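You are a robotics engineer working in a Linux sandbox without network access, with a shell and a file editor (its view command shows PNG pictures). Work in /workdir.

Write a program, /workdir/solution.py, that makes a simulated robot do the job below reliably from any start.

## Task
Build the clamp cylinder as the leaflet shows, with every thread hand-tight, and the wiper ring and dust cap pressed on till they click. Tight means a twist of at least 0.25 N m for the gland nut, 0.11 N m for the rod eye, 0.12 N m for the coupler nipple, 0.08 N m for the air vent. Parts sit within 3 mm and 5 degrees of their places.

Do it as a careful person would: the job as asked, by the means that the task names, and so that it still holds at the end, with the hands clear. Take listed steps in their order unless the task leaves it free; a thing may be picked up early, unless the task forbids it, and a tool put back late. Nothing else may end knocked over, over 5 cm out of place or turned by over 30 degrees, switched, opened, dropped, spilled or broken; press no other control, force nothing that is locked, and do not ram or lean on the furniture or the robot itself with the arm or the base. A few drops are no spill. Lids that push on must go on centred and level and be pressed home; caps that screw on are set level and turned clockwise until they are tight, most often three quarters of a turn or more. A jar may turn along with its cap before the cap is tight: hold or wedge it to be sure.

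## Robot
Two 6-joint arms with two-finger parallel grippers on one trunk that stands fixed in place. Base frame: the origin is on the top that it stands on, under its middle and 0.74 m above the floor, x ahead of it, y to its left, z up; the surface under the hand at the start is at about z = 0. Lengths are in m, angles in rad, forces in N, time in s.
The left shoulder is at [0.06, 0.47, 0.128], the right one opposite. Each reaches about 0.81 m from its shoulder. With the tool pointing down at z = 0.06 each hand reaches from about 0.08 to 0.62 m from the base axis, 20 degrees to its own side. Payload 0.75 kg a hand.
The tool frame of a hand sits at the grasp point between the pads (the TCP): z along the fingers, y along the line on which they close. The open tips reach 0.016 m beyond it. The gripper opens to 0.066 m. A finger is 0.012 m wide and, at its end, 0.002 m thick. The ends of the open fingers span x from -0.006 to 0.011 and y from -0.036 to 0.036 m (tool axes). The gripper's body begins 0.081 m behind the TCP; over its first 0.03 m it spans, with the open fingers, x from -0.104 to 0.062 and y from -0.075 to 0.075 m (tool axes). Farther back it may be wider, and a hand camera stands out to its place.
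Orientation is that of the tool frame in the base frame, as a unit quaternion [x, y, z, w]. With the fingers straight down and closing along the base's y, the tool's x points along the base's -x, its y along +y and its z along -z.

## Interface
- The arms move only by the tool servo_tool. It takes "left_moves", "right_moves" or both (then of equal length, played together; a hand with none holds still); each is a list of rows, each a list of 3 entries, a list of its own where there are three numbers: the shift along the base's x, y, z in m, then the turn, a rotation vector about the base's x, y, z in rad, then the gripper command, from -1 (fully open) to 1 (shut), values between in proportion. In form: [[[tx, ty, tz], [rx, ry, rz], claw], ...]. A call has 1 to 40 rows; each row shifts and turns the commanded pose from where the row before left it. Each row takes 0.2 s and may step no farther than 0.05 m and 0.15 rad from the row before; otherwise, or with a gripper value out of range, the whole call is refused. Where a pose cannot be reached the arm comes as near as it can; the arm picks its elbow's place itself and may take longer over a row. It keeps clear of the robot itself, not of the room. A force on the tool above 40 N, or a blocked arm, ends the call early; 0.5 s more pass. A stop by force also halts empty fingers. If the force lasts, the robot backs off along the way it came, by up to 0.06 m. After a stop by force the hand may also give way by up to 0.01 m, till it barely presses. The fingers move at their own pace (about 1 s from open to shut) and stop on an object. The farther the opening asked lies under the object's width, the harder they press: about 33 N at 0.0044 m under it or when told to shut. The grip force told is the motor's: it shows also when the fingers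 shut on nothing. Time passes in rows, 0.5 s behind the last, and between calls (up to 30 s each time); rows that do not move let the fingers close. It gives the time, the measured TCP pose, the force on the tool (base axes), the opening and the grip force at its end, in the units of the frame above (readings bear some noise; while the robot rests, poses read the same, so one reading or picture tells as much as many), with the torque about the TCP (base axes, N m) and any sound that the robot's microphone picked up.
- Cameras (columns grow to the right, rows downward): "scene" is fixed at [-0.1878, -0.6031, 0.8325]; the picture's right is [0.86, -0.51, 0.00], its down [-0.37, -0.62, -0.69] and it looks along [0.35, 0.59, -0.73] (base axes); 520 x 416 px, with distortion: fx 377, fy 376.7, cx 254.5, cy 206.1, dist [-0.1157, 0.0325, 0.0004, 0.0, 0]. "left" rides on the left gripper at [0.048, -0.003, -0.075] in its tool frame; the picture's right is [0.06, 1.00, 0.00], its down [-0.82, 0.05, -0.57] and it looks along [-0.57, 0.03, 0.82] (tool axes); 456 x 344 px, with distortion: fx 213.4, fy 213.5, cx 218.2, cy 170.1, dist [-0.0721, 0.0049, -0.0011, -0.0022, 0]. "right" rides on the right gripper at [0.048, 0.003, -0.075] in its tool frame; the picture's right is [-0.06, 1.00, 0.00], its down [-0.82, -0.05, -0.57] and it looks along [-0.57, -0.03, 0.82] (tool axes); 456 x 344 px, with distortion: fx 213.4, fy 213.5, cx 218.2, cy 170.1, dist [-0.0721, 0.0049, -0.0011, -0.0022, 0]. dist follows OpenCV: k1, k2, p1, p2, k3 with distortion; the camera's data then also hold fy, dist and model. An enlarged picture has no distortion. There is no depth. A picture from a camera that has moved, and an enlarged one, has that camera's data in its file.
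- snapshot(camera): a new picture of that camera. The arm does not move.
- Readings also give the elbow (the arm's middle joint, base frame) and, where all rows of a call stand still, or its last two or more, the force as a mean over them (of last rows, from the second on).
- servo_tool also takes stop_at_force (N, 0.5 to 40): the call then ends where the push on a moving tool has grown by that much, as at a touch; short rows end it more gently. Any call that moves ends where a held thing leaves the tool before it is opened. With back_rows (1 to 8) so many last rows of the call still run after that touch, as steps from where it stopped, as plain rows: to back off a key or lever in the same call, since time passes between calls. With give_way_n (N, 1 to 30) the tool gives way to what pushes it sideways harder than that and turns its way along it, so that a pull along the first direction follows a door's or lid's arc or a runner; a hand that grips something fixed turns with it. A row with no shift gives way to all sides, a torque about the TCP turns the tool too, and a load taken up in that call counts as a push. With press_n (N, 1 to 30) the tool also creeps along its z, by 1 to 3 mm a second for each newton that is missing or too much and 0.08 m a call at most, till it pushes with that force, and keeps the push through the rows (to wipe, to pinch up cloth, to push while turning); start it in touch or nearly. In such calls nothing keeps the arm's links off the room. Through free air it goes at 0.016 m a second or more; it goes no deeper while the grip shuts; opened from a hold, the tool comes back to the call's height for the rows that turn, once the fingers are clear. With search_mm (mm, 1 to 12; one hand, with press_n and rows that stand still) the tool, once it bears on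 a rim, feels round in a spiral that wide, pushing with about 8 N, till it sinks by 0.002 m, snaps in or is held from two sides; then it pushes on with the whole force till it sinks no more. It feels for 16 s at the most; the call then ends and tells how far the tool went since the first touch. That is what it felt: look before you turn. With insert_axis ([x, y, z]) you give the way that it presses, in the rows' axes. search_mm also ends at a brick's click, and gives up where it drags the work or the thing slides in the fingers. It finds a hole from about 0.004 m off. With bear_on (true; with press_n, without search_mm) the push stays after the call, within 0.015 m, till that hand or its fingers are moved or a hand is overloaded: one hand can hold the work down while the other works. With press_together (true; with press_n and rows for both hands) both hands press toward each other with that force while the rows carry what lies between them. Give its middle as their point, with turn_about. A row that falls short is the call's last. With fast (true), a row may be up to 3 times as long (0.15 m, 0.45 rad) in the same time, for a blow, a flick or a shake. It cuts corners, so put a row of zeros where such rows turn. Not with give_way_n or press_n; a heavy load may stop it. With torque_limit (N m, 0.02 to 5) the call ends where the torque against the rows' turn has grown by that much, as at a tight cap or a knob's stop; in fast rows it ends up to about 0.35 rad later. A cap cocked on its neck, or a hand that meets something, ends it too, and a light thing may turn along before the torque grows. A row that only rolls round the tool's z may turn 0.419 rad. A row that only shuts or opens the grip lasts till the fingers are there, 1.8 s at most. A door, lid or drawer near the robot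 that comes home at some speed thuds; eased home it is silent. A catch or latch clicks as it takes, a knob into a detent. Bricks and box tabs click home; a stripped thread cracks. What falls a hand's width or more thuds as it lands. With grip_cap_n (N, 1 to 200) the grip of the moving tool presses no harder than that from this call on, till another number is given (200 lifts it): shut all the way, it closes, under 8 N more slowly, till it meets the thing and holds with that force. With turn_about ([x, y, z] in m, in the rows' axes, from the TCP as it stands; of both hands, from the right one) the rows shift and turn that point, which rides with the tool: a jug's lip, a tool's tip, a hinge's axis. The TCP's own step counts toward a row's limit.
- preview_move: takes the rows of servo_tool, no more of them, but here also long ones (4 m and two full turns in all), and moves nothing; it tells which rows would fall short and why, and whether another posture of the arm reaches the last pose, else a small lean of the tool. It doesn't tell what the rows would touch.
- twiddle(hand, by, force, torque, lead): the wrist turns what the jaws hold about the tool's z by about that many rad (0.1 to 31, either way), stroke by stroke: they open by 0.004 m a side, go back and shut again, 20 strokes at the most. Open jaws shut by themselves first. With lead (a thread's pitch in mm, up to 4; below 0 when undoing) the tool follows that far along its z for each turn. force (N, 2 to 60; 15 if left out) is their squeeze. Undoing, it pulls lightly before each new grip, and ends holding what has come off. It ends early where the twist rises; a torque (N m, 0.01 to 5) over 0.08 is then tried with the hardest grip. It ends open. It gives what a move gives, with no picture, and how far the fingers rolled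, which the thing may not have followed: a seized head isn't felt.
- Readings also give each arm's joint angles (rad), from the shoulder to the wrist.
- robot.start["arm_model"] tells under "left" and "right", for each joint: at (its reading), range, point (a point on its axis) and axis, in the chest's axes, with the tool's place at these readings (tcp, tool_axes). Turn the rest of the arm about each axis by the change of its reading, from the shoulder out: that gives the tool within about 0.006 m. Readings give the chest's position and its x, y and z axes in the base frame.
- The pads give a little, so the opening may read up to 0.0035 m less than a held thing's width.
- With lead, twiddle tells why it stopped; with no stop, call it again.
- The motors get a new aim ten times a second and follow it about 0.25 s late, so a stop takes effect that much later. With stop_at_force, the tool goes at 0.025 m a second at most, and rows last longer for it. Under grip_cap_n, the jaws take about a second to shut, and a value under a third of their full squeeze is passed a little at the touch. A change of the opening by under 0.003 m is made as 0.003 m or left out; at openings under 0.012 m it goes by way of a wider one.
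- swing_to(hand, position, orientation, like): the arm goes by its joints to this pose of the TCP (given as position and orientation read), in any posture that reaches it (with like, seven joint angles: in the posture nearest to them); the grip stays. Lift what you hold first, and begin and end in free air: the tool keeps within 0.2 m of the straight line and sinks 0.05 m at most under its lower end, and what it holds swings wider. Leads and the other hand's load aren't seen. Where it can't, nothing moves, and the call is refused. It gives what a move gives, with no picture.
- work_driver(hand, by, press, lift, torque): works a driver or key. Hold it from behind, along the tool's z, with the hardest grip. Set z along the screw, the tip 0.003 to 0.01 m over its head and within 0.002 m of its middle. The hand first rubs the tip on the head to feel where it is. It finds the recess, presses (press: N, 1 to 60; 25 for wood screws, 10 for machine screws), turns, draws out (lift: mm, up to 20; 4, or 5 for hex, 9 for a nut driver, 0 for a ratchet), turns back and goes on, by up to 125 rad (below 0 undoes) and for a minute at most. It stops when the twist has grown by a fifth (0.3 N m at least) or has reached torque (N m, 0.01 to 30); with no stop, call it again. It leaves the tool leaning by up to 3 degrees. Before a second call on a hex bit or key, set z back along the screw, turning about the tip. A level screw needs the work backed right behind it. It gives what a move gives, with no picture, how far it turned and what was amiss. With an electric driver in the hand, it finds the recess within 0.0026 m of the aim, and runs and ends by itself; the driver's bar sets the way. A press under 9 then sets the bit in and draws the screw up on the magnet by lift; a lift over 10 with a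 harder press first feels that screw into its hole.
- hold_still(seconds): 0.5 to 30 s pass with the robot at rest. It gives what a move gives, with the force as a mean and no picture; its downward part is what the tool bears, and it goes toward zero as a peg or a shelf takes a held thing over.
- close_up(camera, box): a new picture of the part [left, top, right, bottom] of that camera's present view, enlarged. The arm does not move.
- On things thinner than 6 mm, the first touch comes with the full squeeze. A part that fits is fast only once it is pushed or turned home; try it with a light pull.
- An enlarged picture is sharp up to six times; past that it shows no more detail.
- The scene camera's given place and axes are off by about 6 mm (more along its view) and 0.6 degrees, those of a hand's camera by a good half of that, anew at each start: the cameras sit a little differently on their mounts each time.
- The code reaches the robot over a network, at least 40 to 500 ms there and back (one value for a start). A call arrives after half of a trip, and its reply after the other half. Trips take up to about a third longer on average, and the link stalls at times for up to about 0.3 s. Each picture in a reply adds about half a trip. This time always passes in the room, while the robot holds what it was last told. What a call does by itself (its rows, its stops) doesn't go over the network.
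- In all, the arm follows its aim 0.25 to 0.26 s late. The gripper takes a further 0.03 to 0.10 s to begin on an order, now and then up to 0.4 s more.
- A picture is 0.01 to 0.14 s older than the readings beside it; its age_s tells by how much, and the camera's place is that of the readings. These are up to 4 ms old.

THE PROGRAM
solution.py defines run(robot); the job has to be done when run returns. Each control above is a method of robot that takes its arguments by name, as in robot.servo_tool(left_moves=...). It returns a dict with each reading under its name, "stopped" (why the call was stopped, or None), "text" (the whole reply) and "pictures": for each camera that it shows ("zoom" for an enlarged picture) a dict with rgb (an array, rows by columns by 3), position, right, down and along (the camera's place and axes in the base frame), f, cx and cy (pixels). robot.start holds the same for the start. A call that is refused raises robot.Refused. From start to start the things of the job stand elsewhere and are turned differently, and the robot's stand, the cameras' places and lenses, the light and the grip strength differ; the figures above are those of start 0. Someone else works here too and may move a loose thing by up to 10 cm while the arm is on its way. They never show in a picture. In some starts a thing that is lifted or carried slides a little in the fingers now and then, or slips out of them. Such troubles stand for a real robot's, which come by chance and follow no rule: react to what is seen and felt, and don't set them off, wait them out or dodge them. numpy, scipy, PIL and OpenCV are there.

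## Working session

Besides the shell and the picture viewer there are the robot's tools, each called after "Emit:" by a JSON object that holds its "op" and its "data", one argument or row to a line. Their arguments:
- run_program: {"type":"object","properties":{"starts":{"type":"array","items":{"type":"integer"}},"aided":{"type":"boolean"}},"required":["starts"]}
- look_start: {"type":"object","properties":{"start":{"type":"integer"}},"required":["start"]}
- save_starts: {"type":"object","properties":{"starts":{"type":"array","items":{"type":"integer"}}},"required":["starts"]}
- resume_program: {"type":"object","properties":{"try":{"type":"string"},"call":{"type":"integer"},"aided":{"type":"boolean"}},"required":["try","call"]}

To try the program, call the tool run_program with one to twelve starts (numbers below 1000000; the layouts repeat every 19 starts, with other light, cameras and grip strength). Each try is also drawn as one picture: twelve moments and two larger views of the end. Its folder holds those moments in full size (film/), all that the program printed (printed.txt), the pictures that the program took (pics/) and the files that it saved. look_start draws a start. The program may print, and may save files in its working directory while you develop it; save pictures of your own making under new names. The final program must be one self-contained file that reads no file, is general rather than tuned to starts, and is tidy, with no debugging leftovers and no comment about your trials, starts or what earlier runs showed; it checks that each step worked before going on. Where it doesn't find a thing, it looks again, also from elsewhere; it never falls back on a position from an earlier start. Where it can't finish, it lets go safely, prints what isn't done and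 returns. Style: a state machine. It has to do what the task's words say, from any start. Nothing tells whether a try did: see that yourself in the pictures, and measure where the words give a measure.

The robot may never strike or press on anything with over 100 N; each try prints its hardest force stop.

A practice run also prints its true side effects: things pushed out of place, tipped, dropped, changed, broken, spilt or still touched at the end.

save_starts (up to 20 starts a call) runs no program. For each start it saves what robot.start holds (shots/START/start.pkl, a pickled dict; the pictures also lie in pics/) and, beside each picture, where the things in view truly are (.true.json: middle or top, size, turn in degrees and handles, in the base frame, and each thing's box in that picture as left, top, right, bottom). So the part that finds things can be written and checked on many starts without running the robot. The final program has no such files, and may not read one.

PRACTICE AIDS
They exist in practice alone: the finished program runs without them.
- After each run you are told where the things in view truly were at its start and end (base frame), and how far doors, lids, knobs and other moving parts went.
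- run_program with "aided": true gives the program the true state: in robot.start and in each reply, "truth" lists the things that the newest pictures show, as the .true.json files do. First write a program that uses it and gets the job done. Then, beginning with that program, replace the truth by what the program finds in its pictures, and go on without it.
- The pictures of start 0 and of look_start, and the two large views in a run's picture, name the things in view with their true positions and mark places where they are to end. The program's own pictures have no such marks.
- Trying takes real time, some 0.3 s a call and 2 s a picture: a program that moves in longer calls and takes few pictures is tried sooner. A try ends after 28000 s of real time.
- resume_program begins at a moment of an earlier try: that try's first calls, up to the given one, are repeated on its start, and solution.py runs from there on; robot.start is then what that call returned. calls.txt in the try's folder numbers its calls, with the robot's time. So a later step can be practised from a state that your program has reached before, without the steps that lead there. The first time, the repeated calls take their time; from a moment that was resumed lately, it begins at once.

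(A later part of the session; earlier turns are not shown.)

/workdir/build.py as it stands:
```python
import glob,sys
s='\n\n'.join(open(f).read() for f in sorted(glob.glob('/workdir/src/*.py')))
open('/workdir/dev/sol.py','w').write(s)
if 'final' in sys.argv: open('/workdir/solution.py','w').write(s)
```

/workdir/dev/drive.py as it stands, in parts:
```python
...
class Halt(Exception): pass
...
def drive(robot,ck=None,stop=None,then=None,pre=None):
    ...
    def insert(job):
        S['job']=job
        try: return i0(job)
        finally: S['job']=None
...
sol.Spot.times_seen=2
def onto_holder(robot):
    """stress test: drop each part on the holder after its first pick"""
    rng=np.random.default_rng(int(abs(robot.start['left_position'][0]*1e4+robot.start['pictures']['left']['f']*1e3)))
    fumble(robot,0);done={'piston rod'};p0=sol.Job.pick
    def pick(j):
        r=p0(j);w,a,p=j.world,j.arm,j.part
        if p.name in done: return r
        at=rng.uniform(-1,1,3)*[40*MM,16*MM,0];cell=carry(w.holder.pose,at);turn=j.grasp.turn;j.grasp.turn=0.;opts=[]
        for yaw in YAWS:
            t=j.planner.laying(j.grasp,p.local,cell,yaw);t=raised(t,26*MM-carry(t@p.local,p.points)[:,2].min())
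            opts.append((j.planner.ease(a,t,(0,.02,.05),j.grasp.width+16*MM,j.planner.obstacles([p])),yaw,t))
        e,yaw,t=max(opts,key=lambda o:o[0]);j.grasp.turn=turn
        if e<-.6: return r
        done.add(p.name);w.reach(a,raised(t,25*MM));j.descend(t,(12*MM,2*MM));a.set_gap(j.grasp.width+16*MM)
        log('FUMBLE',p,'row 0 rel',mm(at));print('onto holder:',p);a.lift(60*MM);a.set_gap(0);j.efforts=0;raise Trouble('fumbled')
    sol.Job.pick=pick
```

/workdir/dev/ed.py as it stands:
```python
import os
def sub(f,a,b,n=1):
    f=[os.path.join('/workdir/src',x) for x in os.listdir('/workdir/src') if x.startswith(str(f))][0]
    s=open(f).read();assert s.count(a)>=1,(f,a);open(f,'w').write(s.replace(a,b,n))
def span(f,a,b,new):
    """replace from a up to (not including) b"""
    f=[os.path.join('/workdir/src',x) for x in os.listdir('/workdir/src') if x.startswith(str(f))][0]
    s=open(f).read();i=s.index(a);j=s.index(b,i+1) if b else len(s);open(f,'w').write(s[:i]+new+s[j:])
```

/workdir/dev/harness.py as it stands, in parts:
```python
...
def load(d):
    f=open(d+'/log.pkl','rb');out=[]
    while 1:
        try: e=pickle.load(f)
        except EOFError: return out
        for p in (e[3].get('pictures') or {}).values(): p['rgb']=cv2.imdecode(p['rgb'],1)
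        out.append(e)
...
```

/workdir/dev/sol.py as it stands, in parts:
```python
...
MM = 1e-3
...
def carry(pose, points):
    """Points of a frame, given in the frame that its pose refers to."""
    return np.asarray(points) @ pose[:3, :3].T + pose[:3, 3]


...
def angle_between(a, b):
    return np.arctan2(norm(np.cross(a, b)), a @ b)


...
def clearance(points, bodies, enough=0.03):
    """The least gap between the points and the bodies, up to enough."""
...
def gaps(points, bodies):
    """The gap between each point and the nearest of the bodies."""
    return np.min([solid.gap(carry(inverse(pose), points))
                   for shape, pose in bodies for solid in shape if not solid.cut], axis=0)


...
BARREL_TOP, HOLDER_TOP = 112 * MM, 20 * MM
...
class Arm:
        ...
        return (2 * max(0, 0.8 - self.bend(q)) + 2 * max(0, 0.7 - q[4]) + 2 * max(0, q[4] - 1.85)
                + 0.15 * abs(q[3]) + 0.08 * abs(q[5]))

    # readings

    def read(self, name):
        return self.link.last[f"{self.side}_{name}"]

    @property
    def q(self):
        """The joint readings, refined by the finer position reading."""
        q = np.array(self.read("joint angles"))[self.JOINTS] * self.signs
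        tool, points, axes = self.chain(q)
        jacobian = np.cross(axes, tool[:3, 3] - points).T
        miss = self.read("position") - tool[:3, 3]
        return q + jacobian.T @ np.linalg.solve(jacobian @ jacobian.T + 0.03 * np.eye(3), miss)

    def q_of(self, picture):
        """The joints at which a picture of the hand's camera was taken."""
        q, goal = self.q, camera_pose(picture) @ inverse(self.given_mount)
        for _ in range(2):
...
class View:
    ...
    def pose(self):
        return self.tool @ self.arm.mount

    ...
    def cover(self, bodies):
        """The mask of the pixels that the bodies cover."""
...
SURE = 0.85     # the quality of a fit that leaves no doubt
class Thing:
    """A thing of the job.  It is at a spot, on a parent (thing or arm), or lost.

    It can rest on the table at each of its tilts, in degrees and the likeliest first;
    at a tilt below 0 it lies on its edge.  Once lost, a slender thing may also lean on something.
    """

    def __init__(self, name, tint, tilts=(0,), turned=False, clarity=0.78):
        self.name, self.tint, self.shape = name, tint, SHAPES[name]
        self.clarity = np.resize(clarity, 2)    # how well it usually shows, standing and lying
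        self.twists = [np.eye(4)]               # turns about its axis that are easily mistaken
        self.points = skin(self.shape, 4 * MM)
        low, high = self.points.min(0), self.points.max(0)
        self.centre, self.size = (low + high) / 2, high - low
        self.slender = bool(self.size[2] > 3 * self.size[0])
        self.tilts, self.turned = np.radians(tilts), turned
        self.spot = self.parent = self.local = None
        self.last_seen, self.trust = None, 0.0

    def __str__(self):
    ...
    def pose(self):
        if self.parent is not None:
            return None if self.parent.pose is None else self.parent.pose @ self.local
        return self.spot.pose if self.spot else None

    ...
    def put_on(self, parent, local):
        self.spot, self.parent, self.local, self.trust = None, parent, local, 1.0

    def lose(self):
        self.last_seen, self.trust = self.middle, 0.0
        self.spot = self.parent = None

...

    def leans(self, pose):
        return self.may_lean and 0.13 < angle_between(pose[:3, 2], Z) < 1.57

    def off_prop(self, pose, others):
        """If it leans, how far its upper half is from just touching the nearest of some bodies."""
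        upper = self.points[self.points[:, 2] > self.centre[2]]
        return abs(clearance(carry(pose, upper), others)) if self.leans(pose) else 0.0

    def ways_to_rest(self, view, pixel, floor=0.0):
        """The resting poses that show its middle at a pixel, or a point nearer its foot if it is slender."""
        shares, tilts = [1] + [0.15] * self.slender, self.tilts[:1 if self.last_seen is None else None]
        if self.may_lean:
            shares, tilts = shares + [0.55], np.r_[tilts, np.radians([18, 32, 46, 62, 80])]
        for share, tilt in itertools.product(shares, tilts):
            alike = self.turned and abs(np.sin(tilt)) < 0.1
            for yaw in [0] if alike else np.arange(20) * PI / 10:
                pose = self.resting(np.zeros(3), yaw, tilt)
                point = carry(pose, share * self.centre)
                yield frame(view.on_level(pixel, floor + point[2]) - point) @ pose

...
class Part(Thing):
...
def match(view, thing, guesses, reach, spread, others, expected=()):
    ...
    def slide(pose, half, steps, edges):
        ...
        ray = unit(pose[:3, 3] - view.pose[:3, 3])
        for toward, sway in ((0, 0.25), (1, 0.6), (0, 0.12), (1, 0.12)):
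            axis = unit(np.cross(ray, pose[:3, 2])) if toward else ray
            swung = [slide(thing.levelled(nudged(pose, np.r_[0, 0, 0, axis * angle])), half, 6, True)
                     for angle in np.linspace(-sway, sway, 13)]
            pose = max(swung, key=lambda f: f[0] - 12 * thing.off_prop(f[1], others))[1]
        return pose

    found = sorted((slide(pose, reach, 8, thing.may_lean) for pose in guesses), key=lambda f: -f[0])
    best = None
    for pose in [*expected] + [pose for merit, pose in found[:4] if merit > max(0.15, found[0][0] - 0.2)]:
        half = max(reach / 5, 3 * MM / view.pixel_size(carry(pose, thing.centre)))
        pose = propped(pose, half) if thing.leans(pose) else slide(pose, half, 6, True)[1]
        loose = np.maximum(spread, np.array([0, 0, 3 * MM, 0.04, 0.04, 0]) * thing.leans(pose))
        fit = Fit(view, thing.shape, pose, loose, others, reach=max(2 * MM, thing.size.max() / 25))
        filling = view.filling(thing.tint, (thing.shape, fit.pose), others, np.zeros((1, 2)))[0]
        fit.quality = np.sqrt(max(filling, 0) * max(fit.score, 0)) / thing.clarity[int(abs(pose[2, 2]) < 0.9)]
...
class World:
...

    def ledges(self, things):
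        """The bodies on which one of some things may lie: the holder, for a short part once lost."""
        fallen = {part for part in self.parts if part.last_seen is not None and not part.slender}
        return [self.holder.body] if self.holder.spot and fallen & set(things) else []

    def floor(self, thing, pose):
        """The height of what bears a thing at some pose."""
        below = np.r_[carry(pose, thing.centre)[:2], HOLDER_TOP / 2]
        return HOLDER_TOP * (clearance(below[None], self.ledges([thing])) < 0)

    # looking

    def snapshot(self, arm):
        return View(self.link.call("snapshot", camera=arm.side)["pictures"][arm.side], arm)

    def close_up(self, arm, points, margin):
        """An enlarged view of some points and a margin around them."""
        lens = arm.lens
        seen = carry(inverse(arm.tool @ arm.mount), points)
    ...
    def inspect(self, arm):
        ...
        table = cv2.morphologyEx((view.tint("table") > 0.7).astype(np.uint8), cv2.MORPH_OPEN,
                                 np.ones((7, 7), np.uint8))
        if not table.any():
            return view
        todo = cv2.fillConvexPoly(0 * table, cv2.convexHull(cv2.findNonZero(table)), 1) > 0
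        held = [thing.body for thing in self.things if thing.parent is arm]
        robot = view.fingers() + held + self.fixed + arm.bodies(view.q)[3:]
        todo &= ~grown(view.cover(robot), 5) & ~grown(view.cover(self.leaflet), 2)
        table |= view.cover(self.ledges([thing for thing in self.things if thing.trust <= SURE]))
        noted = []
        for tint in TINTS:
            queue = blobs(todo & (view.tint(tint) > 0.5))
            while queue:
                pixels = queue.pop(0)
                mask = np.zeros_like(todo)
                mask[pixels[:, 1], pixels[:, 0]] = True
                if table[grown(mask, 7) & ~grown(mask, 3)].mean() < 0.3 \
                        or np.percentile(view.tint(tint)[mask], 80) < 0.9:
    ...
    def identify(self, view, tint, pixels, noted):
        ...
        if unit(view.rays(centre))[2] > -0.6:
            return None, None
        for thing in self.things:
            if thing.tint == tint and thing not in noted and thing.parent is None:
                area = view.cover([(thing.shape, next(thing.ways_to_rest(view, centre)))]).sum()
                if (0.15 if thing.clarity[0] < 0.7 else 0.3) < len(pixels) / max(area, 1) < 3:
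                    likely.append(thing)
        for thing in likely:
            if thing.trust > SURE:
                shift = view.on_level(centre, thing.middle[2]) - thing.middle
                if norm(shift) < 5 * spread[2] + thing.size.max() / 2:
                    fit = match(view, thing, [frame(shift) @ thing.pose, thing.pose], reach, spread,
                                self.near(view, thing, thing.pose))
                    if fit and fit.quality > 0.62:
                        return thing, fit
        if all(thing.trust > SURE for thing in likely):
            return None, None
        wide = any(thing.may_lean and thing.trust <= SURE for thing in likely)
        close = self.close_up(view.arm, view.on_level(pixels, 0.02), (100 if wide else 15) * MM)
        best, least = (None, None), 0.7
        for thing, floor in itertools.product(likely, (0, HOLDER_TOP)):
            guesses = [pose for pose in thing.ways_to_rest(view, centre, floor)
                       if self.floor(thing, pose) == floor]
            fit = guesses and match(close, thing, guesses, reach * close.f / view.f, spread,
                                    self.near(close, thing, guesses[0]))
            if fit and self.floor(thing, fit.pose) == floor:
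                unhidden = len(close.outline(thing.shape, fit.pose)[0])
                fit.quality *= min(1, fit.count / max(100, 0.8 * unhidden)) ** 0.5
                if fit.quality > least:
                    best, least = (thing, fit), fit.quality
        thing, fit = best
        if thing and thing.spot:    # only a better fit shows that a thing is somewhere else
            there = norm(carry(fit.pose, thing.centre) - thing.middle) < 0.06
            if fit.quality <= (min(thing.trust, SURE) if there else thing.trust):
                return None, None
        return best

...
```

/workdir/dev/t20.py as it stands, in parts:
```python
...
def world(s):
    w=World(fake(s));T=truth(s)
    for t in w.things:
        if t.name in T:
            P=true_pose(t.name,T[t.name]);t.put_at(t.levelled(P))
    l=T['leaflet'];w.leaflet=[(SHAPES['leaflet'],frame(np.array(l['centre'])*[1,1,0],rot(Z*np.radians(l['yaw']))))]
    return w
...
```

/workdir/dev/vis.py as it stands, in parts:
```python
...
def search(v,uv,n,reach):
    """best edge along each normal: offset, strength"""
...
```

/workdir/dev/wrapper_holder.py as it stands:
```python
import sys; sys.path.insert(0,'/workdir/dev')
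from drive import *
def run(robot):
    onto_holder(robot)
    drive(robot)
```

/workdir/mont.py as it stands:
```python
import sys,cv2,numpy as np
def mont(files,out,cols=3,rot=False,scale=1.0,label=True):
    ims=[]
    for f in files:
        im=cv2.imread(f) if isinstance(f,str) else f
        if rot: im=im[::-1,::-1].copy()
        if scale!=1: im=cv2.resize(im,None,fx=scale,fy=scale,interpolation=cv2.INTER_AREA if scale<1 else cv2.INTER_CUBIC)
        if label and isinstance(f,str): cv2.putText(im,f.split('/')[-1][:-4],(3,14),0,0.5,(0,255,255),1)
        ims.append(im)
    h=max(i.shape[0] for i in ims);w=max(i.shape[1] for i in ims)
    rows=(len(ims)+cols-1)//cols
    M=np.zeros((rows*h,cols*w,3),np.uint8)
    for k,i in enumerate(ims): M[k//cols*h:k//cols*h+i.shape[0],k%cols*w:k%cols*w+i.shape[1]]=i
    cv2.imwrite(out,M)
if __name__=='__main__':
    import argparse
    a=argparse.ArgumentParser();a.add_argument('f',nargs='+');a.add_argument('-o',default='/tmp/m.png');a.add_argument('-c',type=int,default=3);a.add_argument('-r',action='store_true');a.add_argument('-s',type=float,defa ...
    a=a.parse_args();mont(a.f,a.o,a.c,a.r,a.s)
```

View /tmp/d.png

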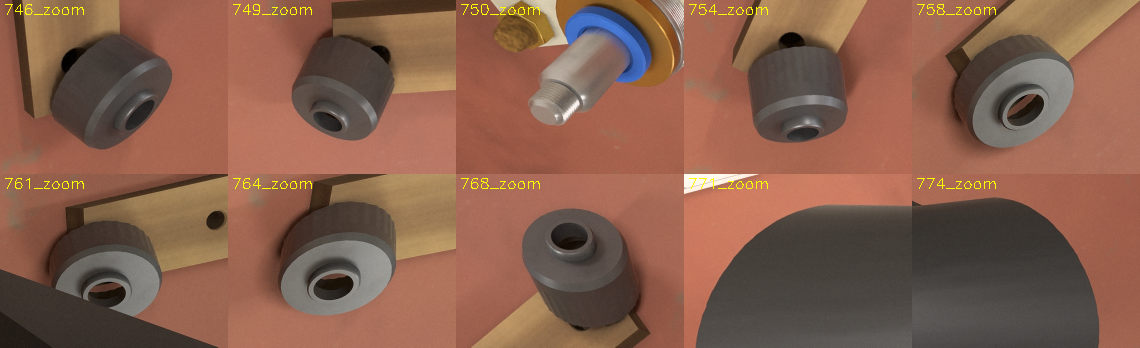

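```bash
cd /workdir/dev; cp -r ../src src_082; cp ../solution.py final_082.py; grep -n "may_lean\|slender\|leans(" ../src/*.py; python3 - <<'E'
from ed import *
sub(60,"Once lost, a slender thing may also lean on something.","Once lost, it may also lean on something.")
sub(60,"        self.last_seen, self.trust = None, 0.0\n","        self.last_seen, self.trust, self.may_lean = None, 0.0, False\n")
sub(60,'''    @property
    def may_lean(self):
        return self.slender and self.last_seen is not None

''','')
sub(60,'''        self.spot, self.parent, self.local, self.trust = None, parent, local, 1.0
''','''        self.spot, self.parent, self.local = None, parent, local
        self.trust, self.may_lean = 1.0, False
''')
sub(60,'''        self.last_seen, self.trust = self.middle, 0.0
''','''        self.last_seen, self.trust, self.may_lean = self.middle, 0.0, self.slender
''')
span(60,"    def leans(self","    def ways_to_rest",'''    def leans(self, pose):
        return self.may_lean and abs(abs(self.tilts) - angle_between(pose[:3, 2], Z)).min() > 0.11

    def off_prop(self, pose, others):
        """If it leans, how far it is from just touching some bodies, with its upper half if it is slender."""
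        points = self.points[self.points[:, 2] >= self.slender * self.centre[2]]
        return abs(clearance(carry(pose, points), others)) if self.leans(pose) else 0.0

''')
sub(60,'''            shares, tilts = shares + [0.55], np.r_[tilts, np.radians([18, 32, 46, 62, 80])]
''','''            shares += [0.55] * self.slender
            tilts = np.r_[tilts, np.radians([18, 32, 46, 62, 80] + [115, 135, 155] * (not self.slender))]
''')
sub(60,'''    found = sorted((slide(pose, reach, 8, thing.may_lean)''','''    guesses = [pose for pose in guesses if thing.off_prop(pose, others) < thing.size.max() / 5]
    found = sorted((slide(pose, reach, 8, thing.may_lean)''')
sub(65,"wide = any(thing.may_lean and thing.trust <= SURE for thing in likely)","wide = any(thing.slender and thing.may_lean and thing.trust <= SURE for thing in likely)")
sub(65,'''                    if thing.trust > SURE:
                        return True
        return thing.pose is not None
''','''                    if thing.trust > SURE:
                        return True
                thing.may_lean = thing in self.parts and thing.last_seen is not None
        return thing.pose is not None
''')
E
cd ..; python3 build.py; awk 'length>110' dev/sol.py; ls runs/082_start4019/ck_06*; grep -n -A12 "FUMBLE gland nut" runs/082_start4019/dbg.txt | cut -c1-120
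```

```text
../src/60_things.py:10:    at a tilt below 0 it lies on its edge.  Once lost, a slender thing may also lean on something.
../src/60_things.py:20:        self.slender = bool(self.size[2] > 3 * self.size[0])
../src/60_things.py:43:    def may_lean(self):
../src/60_things.py:44:        return self.slender and self.last_seen is not None
../src/60_things.py:67:    def leans(self, pose):
../src/60_things.py:68:        return self.may_lean and 0.13 < angle_between(pose[:3, 2], Z) < 1.57
../src/60_things.py:73:        return abs(clearance(carry(pose, upper), others)) if self.leans(pose) else 0.0
../src/60_things.py:76:        """The resting poses that show its middle at a pixel, or a point nearer its foot if it is slender."""
../src/60_things.py:77:        shares, tilts = [1] + [0.15] * self.slender, self.tilts[:1 if self.last_seen is None else None]
../src/60_things.py:78:        if self.may_lean:
../src/60_things.py:90:        tilt = tilt if self.leans(pose) else self.tilts[np.argmin(abs(abs(self.tilts) - tilt))]
../src/60_things.py:176:    found = sorted((slide(pose, reach, 8, thing.may_lean) for pose in guesses), key=lambda f: -f[0])
../src/60_things.py:180:        pose = propped(pose, half) if thing.leans(pose) else slide(pose, half, 6, True)[1]
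../src/60_things.py:181:        loose = np.maximum(spread, np.array([0, 0, 3 * MM, 0.04, 0.04, 0]) * thing.leans(pose))
../src/65_world.py:41:        fallen = {part for part in self.parts if part.last_seen is not None and not part.slender}
../src/65_world.py:78:        if thing.spot is None or thing.leans(pose) or thing.leans(thing.pose) \
../src/65_world.py:84:        if fit.score > 0.3 and not thing.leans(pose):
../src/65_world.py:139:        wide = any(thing.may_lean and thing.trust <= SURE for thing in likely)
runs/082_start4019/ck_0603_fasten_spring.pkl
runs/082_start4019/ck_0607_choose_bush.pkl
runs/082_start4019/ck_0615_approach_bush.pkl
runs/082_start4019/ck_0633_fasten_bush.pkl
runs/082_start4019/ck_0637_choose_seal.pkl
runs/082_start4019/ck_0652_approach_seal.pkl
runs/082_start4019/ck_0665_fasten_seal.pkl
runs/082_start4019/ck_0671_choose_nut.pkl
runs/082_start4019/ck_0689_choose_nut.pkl
1004:FUMBLE gland nut row 0 rel [-38.8 -12.1   0. ]
1005-   686 t1071 servo r 10  [  87.3 -190.8  107.1] F 1 0 -3 Tz 0.08 roll -0.047 gap 65.9 0   
1006-   687 t1073 servo r 2  [  87.1 -190.9  107.3] F 0 0 -1 Tz 0.06 roll -0.047 gap 0.0 18   
1007-!! TROUBLE pick fumbled
1008-== recover gland nut call 687 t1073 [  88.7 -187.7   86.7] tilt 0.4
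1009-   688 t1074 servo r 2  [  87.1 -189.7  106.8] F 0 2 -2 Tz -0.04 roll -0.047 gap 16.0 0   
1010-   689 t1076 servo r 6  [  87.4 -189.6  136.3] F -0 1 -3 Tz -0.1 roll -0.047 gap 16.0 0   
1011-== choose gland nut call 689 t1076 
1012-   690 t1079 servo r 10  [ 252.9 -274.8  307.9] F -1 0 -3 Tz -0.07 roll -0.504 gap 16.0 0   
1013-   zoom 692 gland nut q0.53 e0.21 n369 [  92.8 -180.8   39.6] 
1014-   zoom 692 wiper ring q0.33 e0.13 n158 [  81.1 -149.8    6.1] [ 0.8 21.4  0.  -0.1 -0.  -0. ]
1015-   zoom 692 rod eye q0.46 e0.17 n266 [  67.9 -162.1   10.9] 
1016-   693 t1085 servo r 18  [ 241.1 -165.4  314.8] F -3 -5 -3 Tz -0.07 roll -2.114 gap 16.0 0   
```

```bash
cd /workdir; cat > solution.py <<'E'
import sys; sys.path.insert(0,'/workdir/dev')
from drive import *
def run(robot): drive(robot,'082_start4019/689',stop=lambda j,n:n=='fasten')
E
```

```text
(no output)
```

Emit:
{"op": "resume_program", "data": {
  "try": "082_start4019",
  "call": 689
}}

```text
start 4019: the program ran to its end; ended at 2661 s after 569 calls; force stops 0; side effects: none; picture: runs/083_start4019/film.png
truly, at the start (base frame, m): cylinder body middle [0.217, 0.006, 0.056], turned -89.0 degrees; piston rod middle [0.222, 0.146, 0.08], turned 176.0 degrees; stop tube middle [0.087, 0.164, 0.015], turned 129.0 degrees; return spring middle [0.172, 0.371, 0.027], turned 107.0 degrees; guide bush middle [0.299, -0.049, 0.011], turned 89.0 degrees; rod seal middle [0.121, -0.048, 0.004], turned 141.0 degrees; coupler nipple middle [0.096, -0.103, 0.011], turned 107.0 degrees; air vent middle [0.273, -0.387, 0.009], turned 112.0 degrees; dust cap middle [0.317, -0.176, 0.011], turned -98.0 degrees; gland nut middle [0.13, -0.338, 0.02], turned 80.0 degrees; wiper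 ring middle [0.226, -0.198, 0.006], turned 82.0 degrees; rod eye middle [0.233, -0.125, 0.011], turned -57.0 degrees; leaflet middle [0.453, 0.107, 0.133], turned -95.0 degrees; fitting holder middle [0.1, -0.225, 0.01], turned -90.0 degrees
truly, at the end (base frame, m): cylinder body middle [0.217, 0.006, 0.056], turned -89.0 degrees; piston rod middle [0.217, 0.017, 0.104], turned -75.0 degrees; guide bush middle [0.217, 0.017, 0.109], turned -168.0 degrees; rod seal middle [0.217, 0.017, 0.128], turned 112.0 degrees; coupler nipple middle [0.218, -0.057, 0.063], turned 119.0 degrees; air vent middle [0.216, 0.077, 0.095], turned -76.0 degrees; dust cap middle [0.218, -0.057, 0.076], turned -92.0 degrees; gland nut middle [0.088, -0.175, 0.032], turned 109.0 degrees; wiper ring middle [0.226, -0.198, 0.006], turned 82.0 degrees; rod eye middle [0.32, -0.173, 0.011], turned 60.0 degrees; fitting holder middle [0.105, -0.228, 0.01], turned -91.0 degrees; leaflet middle [0.453, 0.107, 0.133], turned -95.0 degrees
choose: the gland nut is nowhere to be seen
check: the gland nut is not in its place
choose: no way to take the gland nut
choose: the gland nut is nowhere to be seen
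check: the gland nut is not in its place
choose: the gland nut is nowhere to be seen
check: the gland nut is not in its place
pick: the gland nut is not where it was
choose: no way to take the gland nut
pick: the gland nut is not where it was
choose: the gland nut is nowhere to be seen
check: the gland nut is not in its place
Not done: gland nut, wiper ring, rod eye
```

```bash
cd /workdir; d=$(ls -d runs/*_start4019 | tail -1); echo $d; grep -v " servo \|settled\|lower to" $d/dbg.txt | grep -v "zoom .* \(wiper\|rod eye\)" | cut -c1-150 | head -50
```

```text
runs/083_start4019
== choose gland nut call 689 t1076 
   zoom 692 gland nut q0.52 e0.21 n369 [  92.8 -181.    39.4] 
   zoom 695 gland nut q0.43 e0.17 n345 [ 100.7 -180.3   48.8] 
   zoom 696 gland nut q0.07 e0.07 n140 [146.4 127.1  29. ] 
   zoom 699 gland nut q0.49 e0.20 n380 [  92.  -181.3   39.5] 
   zoom 703 gland nut q0.46 e0.20 n382 [  95.2 -167.8   38.8] 
   zoom 706 gland nut q0.62 e0.35 n219 [  95.3 -165.6   49.3] 
   zoom 709 gland nut q0.52 e0.22 n385 [  96.3 -167.2   39.2] 
   zoom 713 gland nut q0.50 e0.20 n322 [  99.9 -174.5   49. ] 
   zoom 716 gland nut q0.44 e0.27 n261 [300.3 149.5  28.9] 
   zoom 719 gland nut q0.34 e0.15 n203 [ 284.7 -307.3   29. ] 
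   zoom 728 gland nut q0.46 e0.20 n388 [  95.  -175.2   39.6] 
   zoom 733 gland nut q0.48 e0.18 n323 [ 101.  -175.    48.7] 
   zoom 737 gland nut q0.46 e0.18 n296 [  98.  -165.5   39.5] 
   zoom 740 gland nut q0.54 e0.32 n31 [ 407.4 -120.4   29. ] 
   zoom 756 gland nut q0.46 e0.23 n33 [ 552.7 -274.9   29.1] 
!! TROUBLE choose the gland nut is nowhere to be seen
== recover gland nut call 756 t1211 [213.4  18.6 105.5] tilt 0.0
== check gland nut call 758 t1215 [213.4  18.6 105.5] tilt 0.0
   zoom 761 cylinder body q1.15 e0.83 n169 [214.    6.7  56.6] [ 0.4 -0.5 -0.  -1.8 -3.4  1.5]
   763 MOUNTED gland nut False e [0.28, 0.27, 0.26, 0.24] n [260, 263] [  0.    0.  105.5] axis [   0.    0. 1000.] change [0. 0. 0. 0. 0. 0.] of 71
!! TROUBLE check the gland nut is not in its place
== recover gland nut call 763 t1227 
== choose gland nut call 765 t1235 
   zoom 771 gland nut q0.49 e0.22 n336 [  94.3 -164.3   39.5] 
   zoom 777 gland nut q0.03 e0.09 n23 [240.   77.5  28.9] 
   zoom 780 gland nut q0.63 e0.30 n338 [ 102.5 -175.2   48.4] 
   zoom 781 gland nut q0.96 e0.83 n13 [183.6  48.7  34. ] 
   zoom 784 gland nut q0.43 e0.17 n357 [  91.3 -172.5   39.5] 
   zoom 790 gland nut q0.96 e0.84 n202 [192.8  52.7  29.8] 
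!! TROUBLE choose no way to take the gland nut
== recover gland nut call 790 t1318 
== choose gland nut call 792 t1333 
   zoom 795 gland nut q0.39 e0.16 n286 [  94.7 -166.3   39.5] 
   zoom 798 gland nut q0.40 e0.16 n227 [  98.1 -168.5   39.4] 
   zoom 802 gland nut q0.02 e0.09 n147 [171.7   3.1  29. ] 
   zoom 806 gland nut q0.00 e0.00 n0 [197.1  79.5  29. ] 
   zoom 816 gland nut q0.06 e0.10 n159 [169.8   7.1  29. ] 
   zoom 821 gland nut q0.49 e0.22 n374 [  95.2 -167.3   39. ] 
   zoom 824 gland nut q0.82 e0.75 n21 [158.1 -20.   29. ] 
   zoom 831 gland nut q0.48 e0.23 n35 [ 530.4 -251.3   28.9] 
   zoom 837 gland nut q0.45 e0.17 n383 [  90.9 -171.7   39.5] 
   zoom 842 gland nut q0.62 e0.31 n290 [ 104.7 -177.6   48.8] 
   zoom 845 gland nut q0.09 e0.17 n101 [180.2  94.4  30.3] 
   zoom 848 gland nut q0.62 e0.30 n273 [ 105.4 -176.7   48.9] 
   zoom 851 gland nut q0.05 e0.06 n20 [237.4  76.8  32.5] 
   zoom 854 gland nut q0.51 e0.20 n320 [ 100.4 -175.4   48.7] 
   zoom 855 gland nut q0.07 e0.14 n73 [169.3 104.   29. ] 
   zoom 858 gland nut q0.54 e0.26 n128 [212.4 -63.1  34.4] 
   zoom 861 gland nut q0.61 e0.29 n296 [ 101.5 -179.9   48.3] 
```

```bash
cd /workdir/dev; python3 - <<'E'
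from ed import *
sub(65,"        return HOLDER_TOP * (clearance(below[None], self.ledges([thing])) < 0)\n","        return HOLDER_TOP * (clearance(below[None], self.ledges([thing])) < 0 and not thing.leans(pose))\n")
E
cd ..; python3 build.py; awk 'length>110' dev/sol.py; cat > solution.py <<'E'
import sys; sys.path.insert(0,'/workdir/dev')
from drive import *
def run(robot): drive(robot,'082_start4019/689',stop=lambda j,n:n=='fasten' or j.world.link.robot.n>850)
E
```

```text
(no output)
```

Emit:
{"op": "resume_program", "data": {
  "try": "082_start4019",
  "call": 689
}}

```text
start 4019: the program ran to its end; ended at 1201 s after 64 calls; force stops 0; side effects: hc gland is still touched; picture: runs/084_start4019/film.png
truly, at the start (base frame, m): cylinder body middle [0.217, 0.006, 0.056], turned -89.0 degrees; piston rod middle [0.222, 0.146, 0.08], turned 176.0 degrees; stop tube middle [0.087, 0.164, 0.015], turned 129.0 degrees; return spring middle [0.172, 0.371, 0.027], turned 107.0 degrees; guide bush middle [0.299, -0.049, 0.011], turned 89.0 degrees; rod seal middle [0.121, -0.048, 0.004], turned 141.0 degrees; coupler nipple middle [0.096, -0.103, 0.011], turned 107.0 degrees; air vent middle [0.273, -0.387, 0.009], turned 112.0 degrees; dust cap middle [0.317, -0.176, 0.011], turned -98.0 degrees; gland nut middle [0.13, -0.338, 0.02], turned 80.0 degrees; wiper ring middle [0.226, -0.198, 0.006], turned 82.0 degrees; rod eye middle [0.233, -0.125, 0.011], turned -57.0 degrees; leaflet middle [0.453, 0.107, 0.133], turned -95.0 degrees; fitting holder middle [0.1, -0.225, 0.01], turned -90.0 degrees
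truly, at the end (base frame, m): cylinder body middle [0.217, 0.005, 0.056], turned -89.0 degrees; piston rod middle [0.217, 0.017, 0.104], turned -75.0 degrees; guide bush middle [0.217, 0.017, 0.109], turned -168.0 degrees; rod seal middle [0.217, 0.017, 0.128], turned 112.0 degrees; coupler nipple middle [0.218, -0.057, 0.063], turned 119.0 degrees; air vent middle [0.216, 0.077, 0.095], turned -76.0 degrees; dust cap middle [0.218, -0.057, 0.076], turned -92.0 degrees; gland nut middle [0.217, 0.017, 0.125], turned -76.0 degrees; wiper ring middle [0.226, -0.198, 0.006], turned 82.0 degrees; rod eye middle [0.233, -0.125, 0.011], turned -57.0 degrees; leaflet middle [0.453, 0.107, 0.133], turned -95.0 degrees; fitting holder middle [0.105, -0.228, 0.01], turned -91.0 degrees
```

```bash
cd /workdir; d=$(ls -d runs/*_start4019 | tail -1); echo $d; grep -v " servo \|settled\|lower to" $d/dbg.txt | grep -v "zoom .* \(wiper\|rod eye\)" | cut -c1-150 | head -30
```

```text
runs/084_start4019
== choose gland nut call 689 t1076 
   zoom 692 gland nut q0.61 e0.31 n330 [  95.4 -184.2   48.6] 
   zoom 695 gland nut q0.07 e0.07 n113 [147.3 126.2  28.9] 
   zoom 696 gland nut q0.45 e0.17 n344 [ 103.8 -176.9   49.2] 
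   zoom 699 gland nut q0.50 e0.19 n377 [  91.4 -180.5   39.3] 
   zoom 703 gland nut q1.02 e0.80 n343 [  87.9 -175.5   32. ] 
   zoom 703 gland nut q0.41 e0.14 n375 [  94.  -165.9   39.1] 
   plan right yaw 2.25 lean 0 turn 0.0 ease 0.61 gap 66.0 mounts False cpu 17.5
== pick gland nut call 703 t1106 [  94.6 -183.9   16. ] tilt 33.5
   zoom 706 gland nut q0.96 e0.76 n408 [  88.3 -175.4   31.5] [ 0.5  0.2 -0.7 -1.5  1.   6.3]
   712 HELD gland nut True e [0.76] n [356] [13.6  0.1 25.9] axis [-558.4    0.  -829.6] change [-0.6  0.2 -0.5 -0.5  3.   4. ] of 1
== stop_over gland nut call 712 t1139 [  95.1 -186.7   51.4] tilt 34.5
== set_down gland nut call 713 t1143 [107.8 -65.6  27.8] tilt 0.4
   714 HELD gland nut True e [0.75] n [358] [13.6  0.1 25.9] axis [-558.2   -0.  -829.7] change [-0.  -0.  -0.  -0.  -0.2  0. ] of 1
   zoom 723 gland nut q0.84 e0.72 n377 [108.6 -64.3  19.9] [ 0.1  0.1  0.4  2.2  1.  -0.1]
== choose gland nut call 723 t1152 [108.4 -64.2   0. ] tilt 0.0
   plan left yaw 4.71 lean 0 turn 0.0 ease 0.94 gap 66.0 mounts True cpu 0.4
== pick gland nut call 723 t1152 [108.4 -64.2   0. ] tilt 0.0
   zoom 726 gland nut q1.02 e0.82 n373 [108.4 -64.2  18.7] [ 0.  -0.1 -0.8 -4.2 -3.1 -0. ]
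   738 HELD gland nut True e [0.74] n [329] [-0.5  0.1 23.9] axis [  11.6   -0.2 -999.9] change [-0.3  0.1  0.3 -1.4 -9.2 -0.2] of 1
== approach gland nut call 738 t1177 [108.  -60.9  31.4] tilt 0.3
   740 HELD gland nut True e [0.67, 0.67] n [331, 331] [-0.4  0.1 24. ] axis [    8.9    -2.2 -1000. ] change [ 0.1  0.   0.  -2.   2.7 -0.2] of 2
   zoom 741 cylinder body q1.07 e0.71 n147 [213.5   8.   56.9] [-0.1 -0.1  0.3 -4.8 -1.4 -2.6]
== insert gland nut call 741 t1186 [212.9  15.2 200.6] tilt 1.8
== fasten gland nut call 753 t1201 [213.   19.4 106.2] tilt 0.1
```

```bash
cd /workdir; grep "zoom .* gland nut q\(0\.[789]\|1\)" runs/083_start4019/dbg.txt | cut -c1-90; grep -c . runs/083_start4019/calls.txt; python3 - <<'E'
import sys;sys.path.insert(0,'/workdir/dev')
from harness import *
import re,os
L={e[0]:e for e in load('/workdir/runs/083_start4019')}
fs=[]
for l in open('/workdir/runs/083_start4019/dbg.txt'):
    m=re.search(r'zoom (\d+) gland nut q([\d.]+) e\S+ n(\d+)',l)
    if m and float(m[2])>.7 and int(m[3])>45:
        f=f'/tmp/z{m[1]}.png';cv2.imwrite(f,L[int(m[1])][3]['pictures']['zoom']['rgb'][:,:,::-1]);fs.append(f)
os.system('python3 mont.py '+' '.join(fs[:10])+' -c 5 -s 0.55 -o /tmp/e.png')
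E
```

```text
   zoom 781 gland nut q0.96 e0.83 n13 [183.6  48.7  34. ] 
   zoom 790 gland nut q0.96 e0.84 n202 [192.8  52.7  29.8] 
   zoom 824 gland nut q0.82 e0.75 n21 [158.1 -20.   29. ] 
   zoom 901 gland nut q0.87 e0.78 n22 [159.1 -19.7  29. ] 
   zoom 979 gland nut q0.83 e0.73 n20 [159.4 -19.7  29.1] 
   zoom 997 gland nut q0.71 e0.39 n133 [216.2 -62.1  29.3] 
   zoom 1016 gland nut q0.78 e0.60 n234 [212.4 -64.5  33.3] 
   zoom 1036 gland nut q0.78 e0.57 n251 [  93.  -179.7   26.1] 
   zoom 1051 gland nut q0.71 e0.34 n134 [235.2 -56.5  28.9] 
   zoom 1077 gland nut q0.87 e0.86 n204 [193.5  52.2  29.8] 
   zoom 1132 gland nut q0.75 e0.41 n292 [226.5 -67.6  29.2] 
   zoom 1191 gland nut q0.78 e0.56 n253 [  92.9 -179.8   26.2] 
   zoom 1243 gland nut q0.76 e0.56 n300 [  93.3 -178.7   26. ] 
1258
```

View /tmp/e.png

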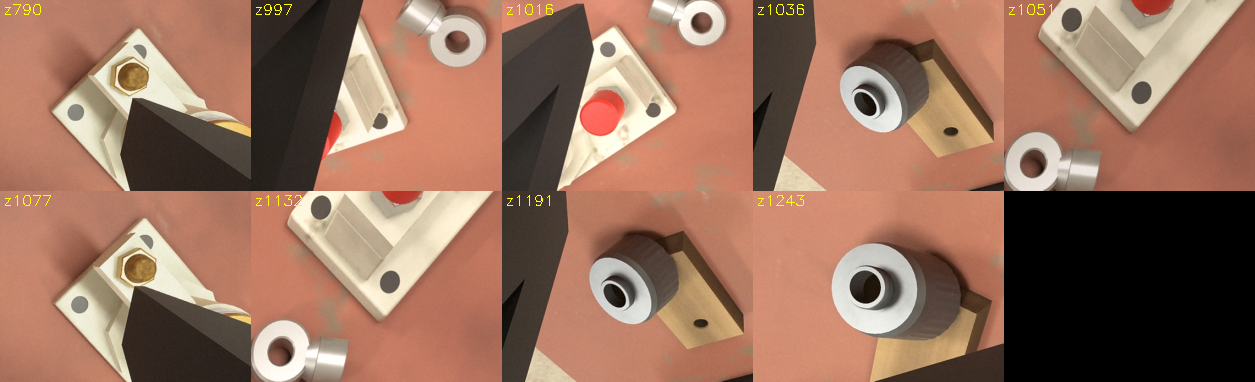

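```bash
cd /workdir/dev; python3 - <<'E'
from ed import *
span(65,"    def ledges(self","    # looking",'''    def astray(self, thing):
        """Whether a thing is a short part that was lost at some time, and so may have fallen anywhere."""
        return thing in self.parts and thing.last_seen is not None and not thing.slender

    def floor(self, thing, pose):
        """The height of what bears a thing at some pose: the table or the holder."""
        if not self.astray(thing) or thing.leans(pose) or not self.holder.spot:
            return 0.0
        below = np.r_[carry(pose, thing.centre)[:2], HOLDER_TOP / 2]
        return HOLDER_TOP * (gaps(below, [self.holder.body]) < 0)

''')
sub(65,'''        table |= view.cover(self.ledges([thing for thing in self.things if thing.trust <= SURE]))
''','''        if self.holder.spot and any(self.astray(part) and part.trust <= SURE for part in self.parts):
            table |= view.cover([self.holder.body])
''')
sub(65,'''                if fit.quality > least:
''','''                if self.astray(thing) and self.base.spot:       # it cannot lie within the body
                    sunk = -clearance(carry(fit.pose, thing.points), [self.base.body])
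                    fit.quality -= 100 * max(0, sunk - 2 * MM)
                if fit.quality > least:
''')
E
python3 - <<'E'
s=open('/workdir/dev/drive.py').read()
s=s.replace("def onto_holder(robot):","def onto_holder(robot,edge=False):")
s=s.replace("at=rng.uniform(-1,1,3)*[40*MM,16*MM,0];cell","at=rng.uniform(-1,1,3)*[40*MM,16*MM,0]\n        if edge: k=int(rng.random()<.6);at[k]=np.sign(at[k])*([55*MM,26*MM][k]+rng.uniform(0,.2)*p.size.max())\n        cell")
open('/workdir/dev/drive.py','w').write(s)
E
cd ..; python3 build.py; awk 'length>110' dev/sol.py; sed 's/onto_holder(robot)/onto_holder(robot,True)/' dev/wrapper_holder.py > solution.py; sed -n '/def inspect/,/def measure(/p' src/65_world.py
```

```text
    def inspect(self, arm):
        """Takes a picture, follows the known things in it and looks for the lost ones."""
        view = self.snapshot(arm)
        table = cv2.morphologyEx((view.tint("table") > 0.7).astype(np.uint8), cv2.MORPH_OPEN,
                                 np.ones((7, 7), np.uint8))
        if not table.any():
            return view
        todo = cv2.fillConvexPoly(0 * table, cv2.convexHull(cv2.findNonZero(table)), 1) > 0
        held = [thing.body for thing in self.things if thing.parent is arm]
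        robot = view.fingers() + held + self.fixed + arm.bodies(view.q)[3:]
        todo &= ~grown(view.cover(robot), 5) & ~grown(view.cover(self.leaflet), 2)
        if self.holder.spot and any(self.astray(part) and part.trust <= SURE for part in self.parts):
            table |= view.cover([self.holder.body])
        noted = []
        for tint in TINTS:
            queue = blobs(todo & (view.tint(tint) > 0.5))
            while queue:
                pixels = queue.pop(0)
                mask = np.zeros_like(todo)
                mask[pixels[:, 1], pixels[:, 0]] = True
                if table[grown(mask, 7) & ~grown(mask, 3)].mean() < 0.3 \
                        or np.percentile(view.tint(tint)[mask], 80) < 0.9:
                    continue
                thing, fit = self.identify(view, tint, pixels, noted)
                if thing:
                    noted.append(thing)
                    self.note(thing, fit)
                    todo &= ~grown(view.cover([(thing.shape, fit.pose)]), 2)
                    queue += blobs(mask & todo)
        calibrate(self.arms, self.sightings, 5)
        return view

    def identify(self, view, tint, pixels, noted):
        """Which thing a patch of some tint shows, and its fit."""
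        centre, reach = pixels.mean(0), np.ptp(pixels, axis=0).max() / 3 + 3
        spread, likely = self.spread(view.arm), []
        if unit(view.rays(centre))[2] > -0.6:
            return None, None
        for thing in self.things:
            if thing.tint == tint and thing not in noted and thing.parent is None:
                area = view.cover([(thing.shape, next(thing.ways_to_rest(view, centre)))]).sum()
                if (0.15 if thing.clarity[0] < 0.7 else 0.3) < len(pixels) / max(area, 1) < 3:
                    likely.append(thing)
        for thing in likely:
            if thing.trust > SURE:
                shift = view.on_level(centre, thing.middle[2]) - thing.middle
                if norm(shift) < 5 * spread[2] + thing.size.max() / 2:
                    fit = match(view, thing, [frame(shift) @ thing.pose, thing.pose], reach, spread,
                                self.near(view, thing, thing.pose))
                    if fit and fit.quality > 0.62:
                        return thing, fit
        if all(thing.trust > SURE for thing in likely):
            return None, None
        wide = any(thing.slender and thing.may_lean and thing.trust <= SURE for thing in likely)
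        close = self.close_up(view.arm, view.on_level(pixels, 0.02), (100 if wide else 15) * MM)
        best, least = (None, None), 0.7
        for thing, floor in itertools.product(likely, (0, HOLDER_TOP)):
            guesses = [pose for pose in thing.ways_to_rest(view, centre, floor)
                       if self.floor(thing, pose) == floor]
            fit = guesses and match(close, thing, guesses, reach * close.f / view.f, spread,
                                    self.near(close, thing, guesses[0]))
            if fit and self.floor(thing, fit.pose) == floor:
                unhidden = len(close.outline(thing.shape, fit.pose)[0])
                fit.quality *= min(1, fit.count / max(100, 0.8 * unhidden)) ** 0.5
                if self.astray(thing) and self.base.spot:       # it cannot lie within the body
                    sunk = -clearance(carry(fit.pose, thing.points), [self.base.body])
                    fit.quality -= 100 * max(0, sunk - 2 * MM)
                if fit.quality > least:
                    best, least = (thing, fit), fit.quality
        thing, fit = best
        if thing and thing.spot:    # only a better fit shows that a thing is somewhere else
            there = norm(carry(fit.pose, thing.centre) - thing.middle) < 0.06
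            if fit.quality <= (min(thing.trust, SURE) if there else thing.trust):
                return None, None
        return best

    def measure(self, arm, thing):
```

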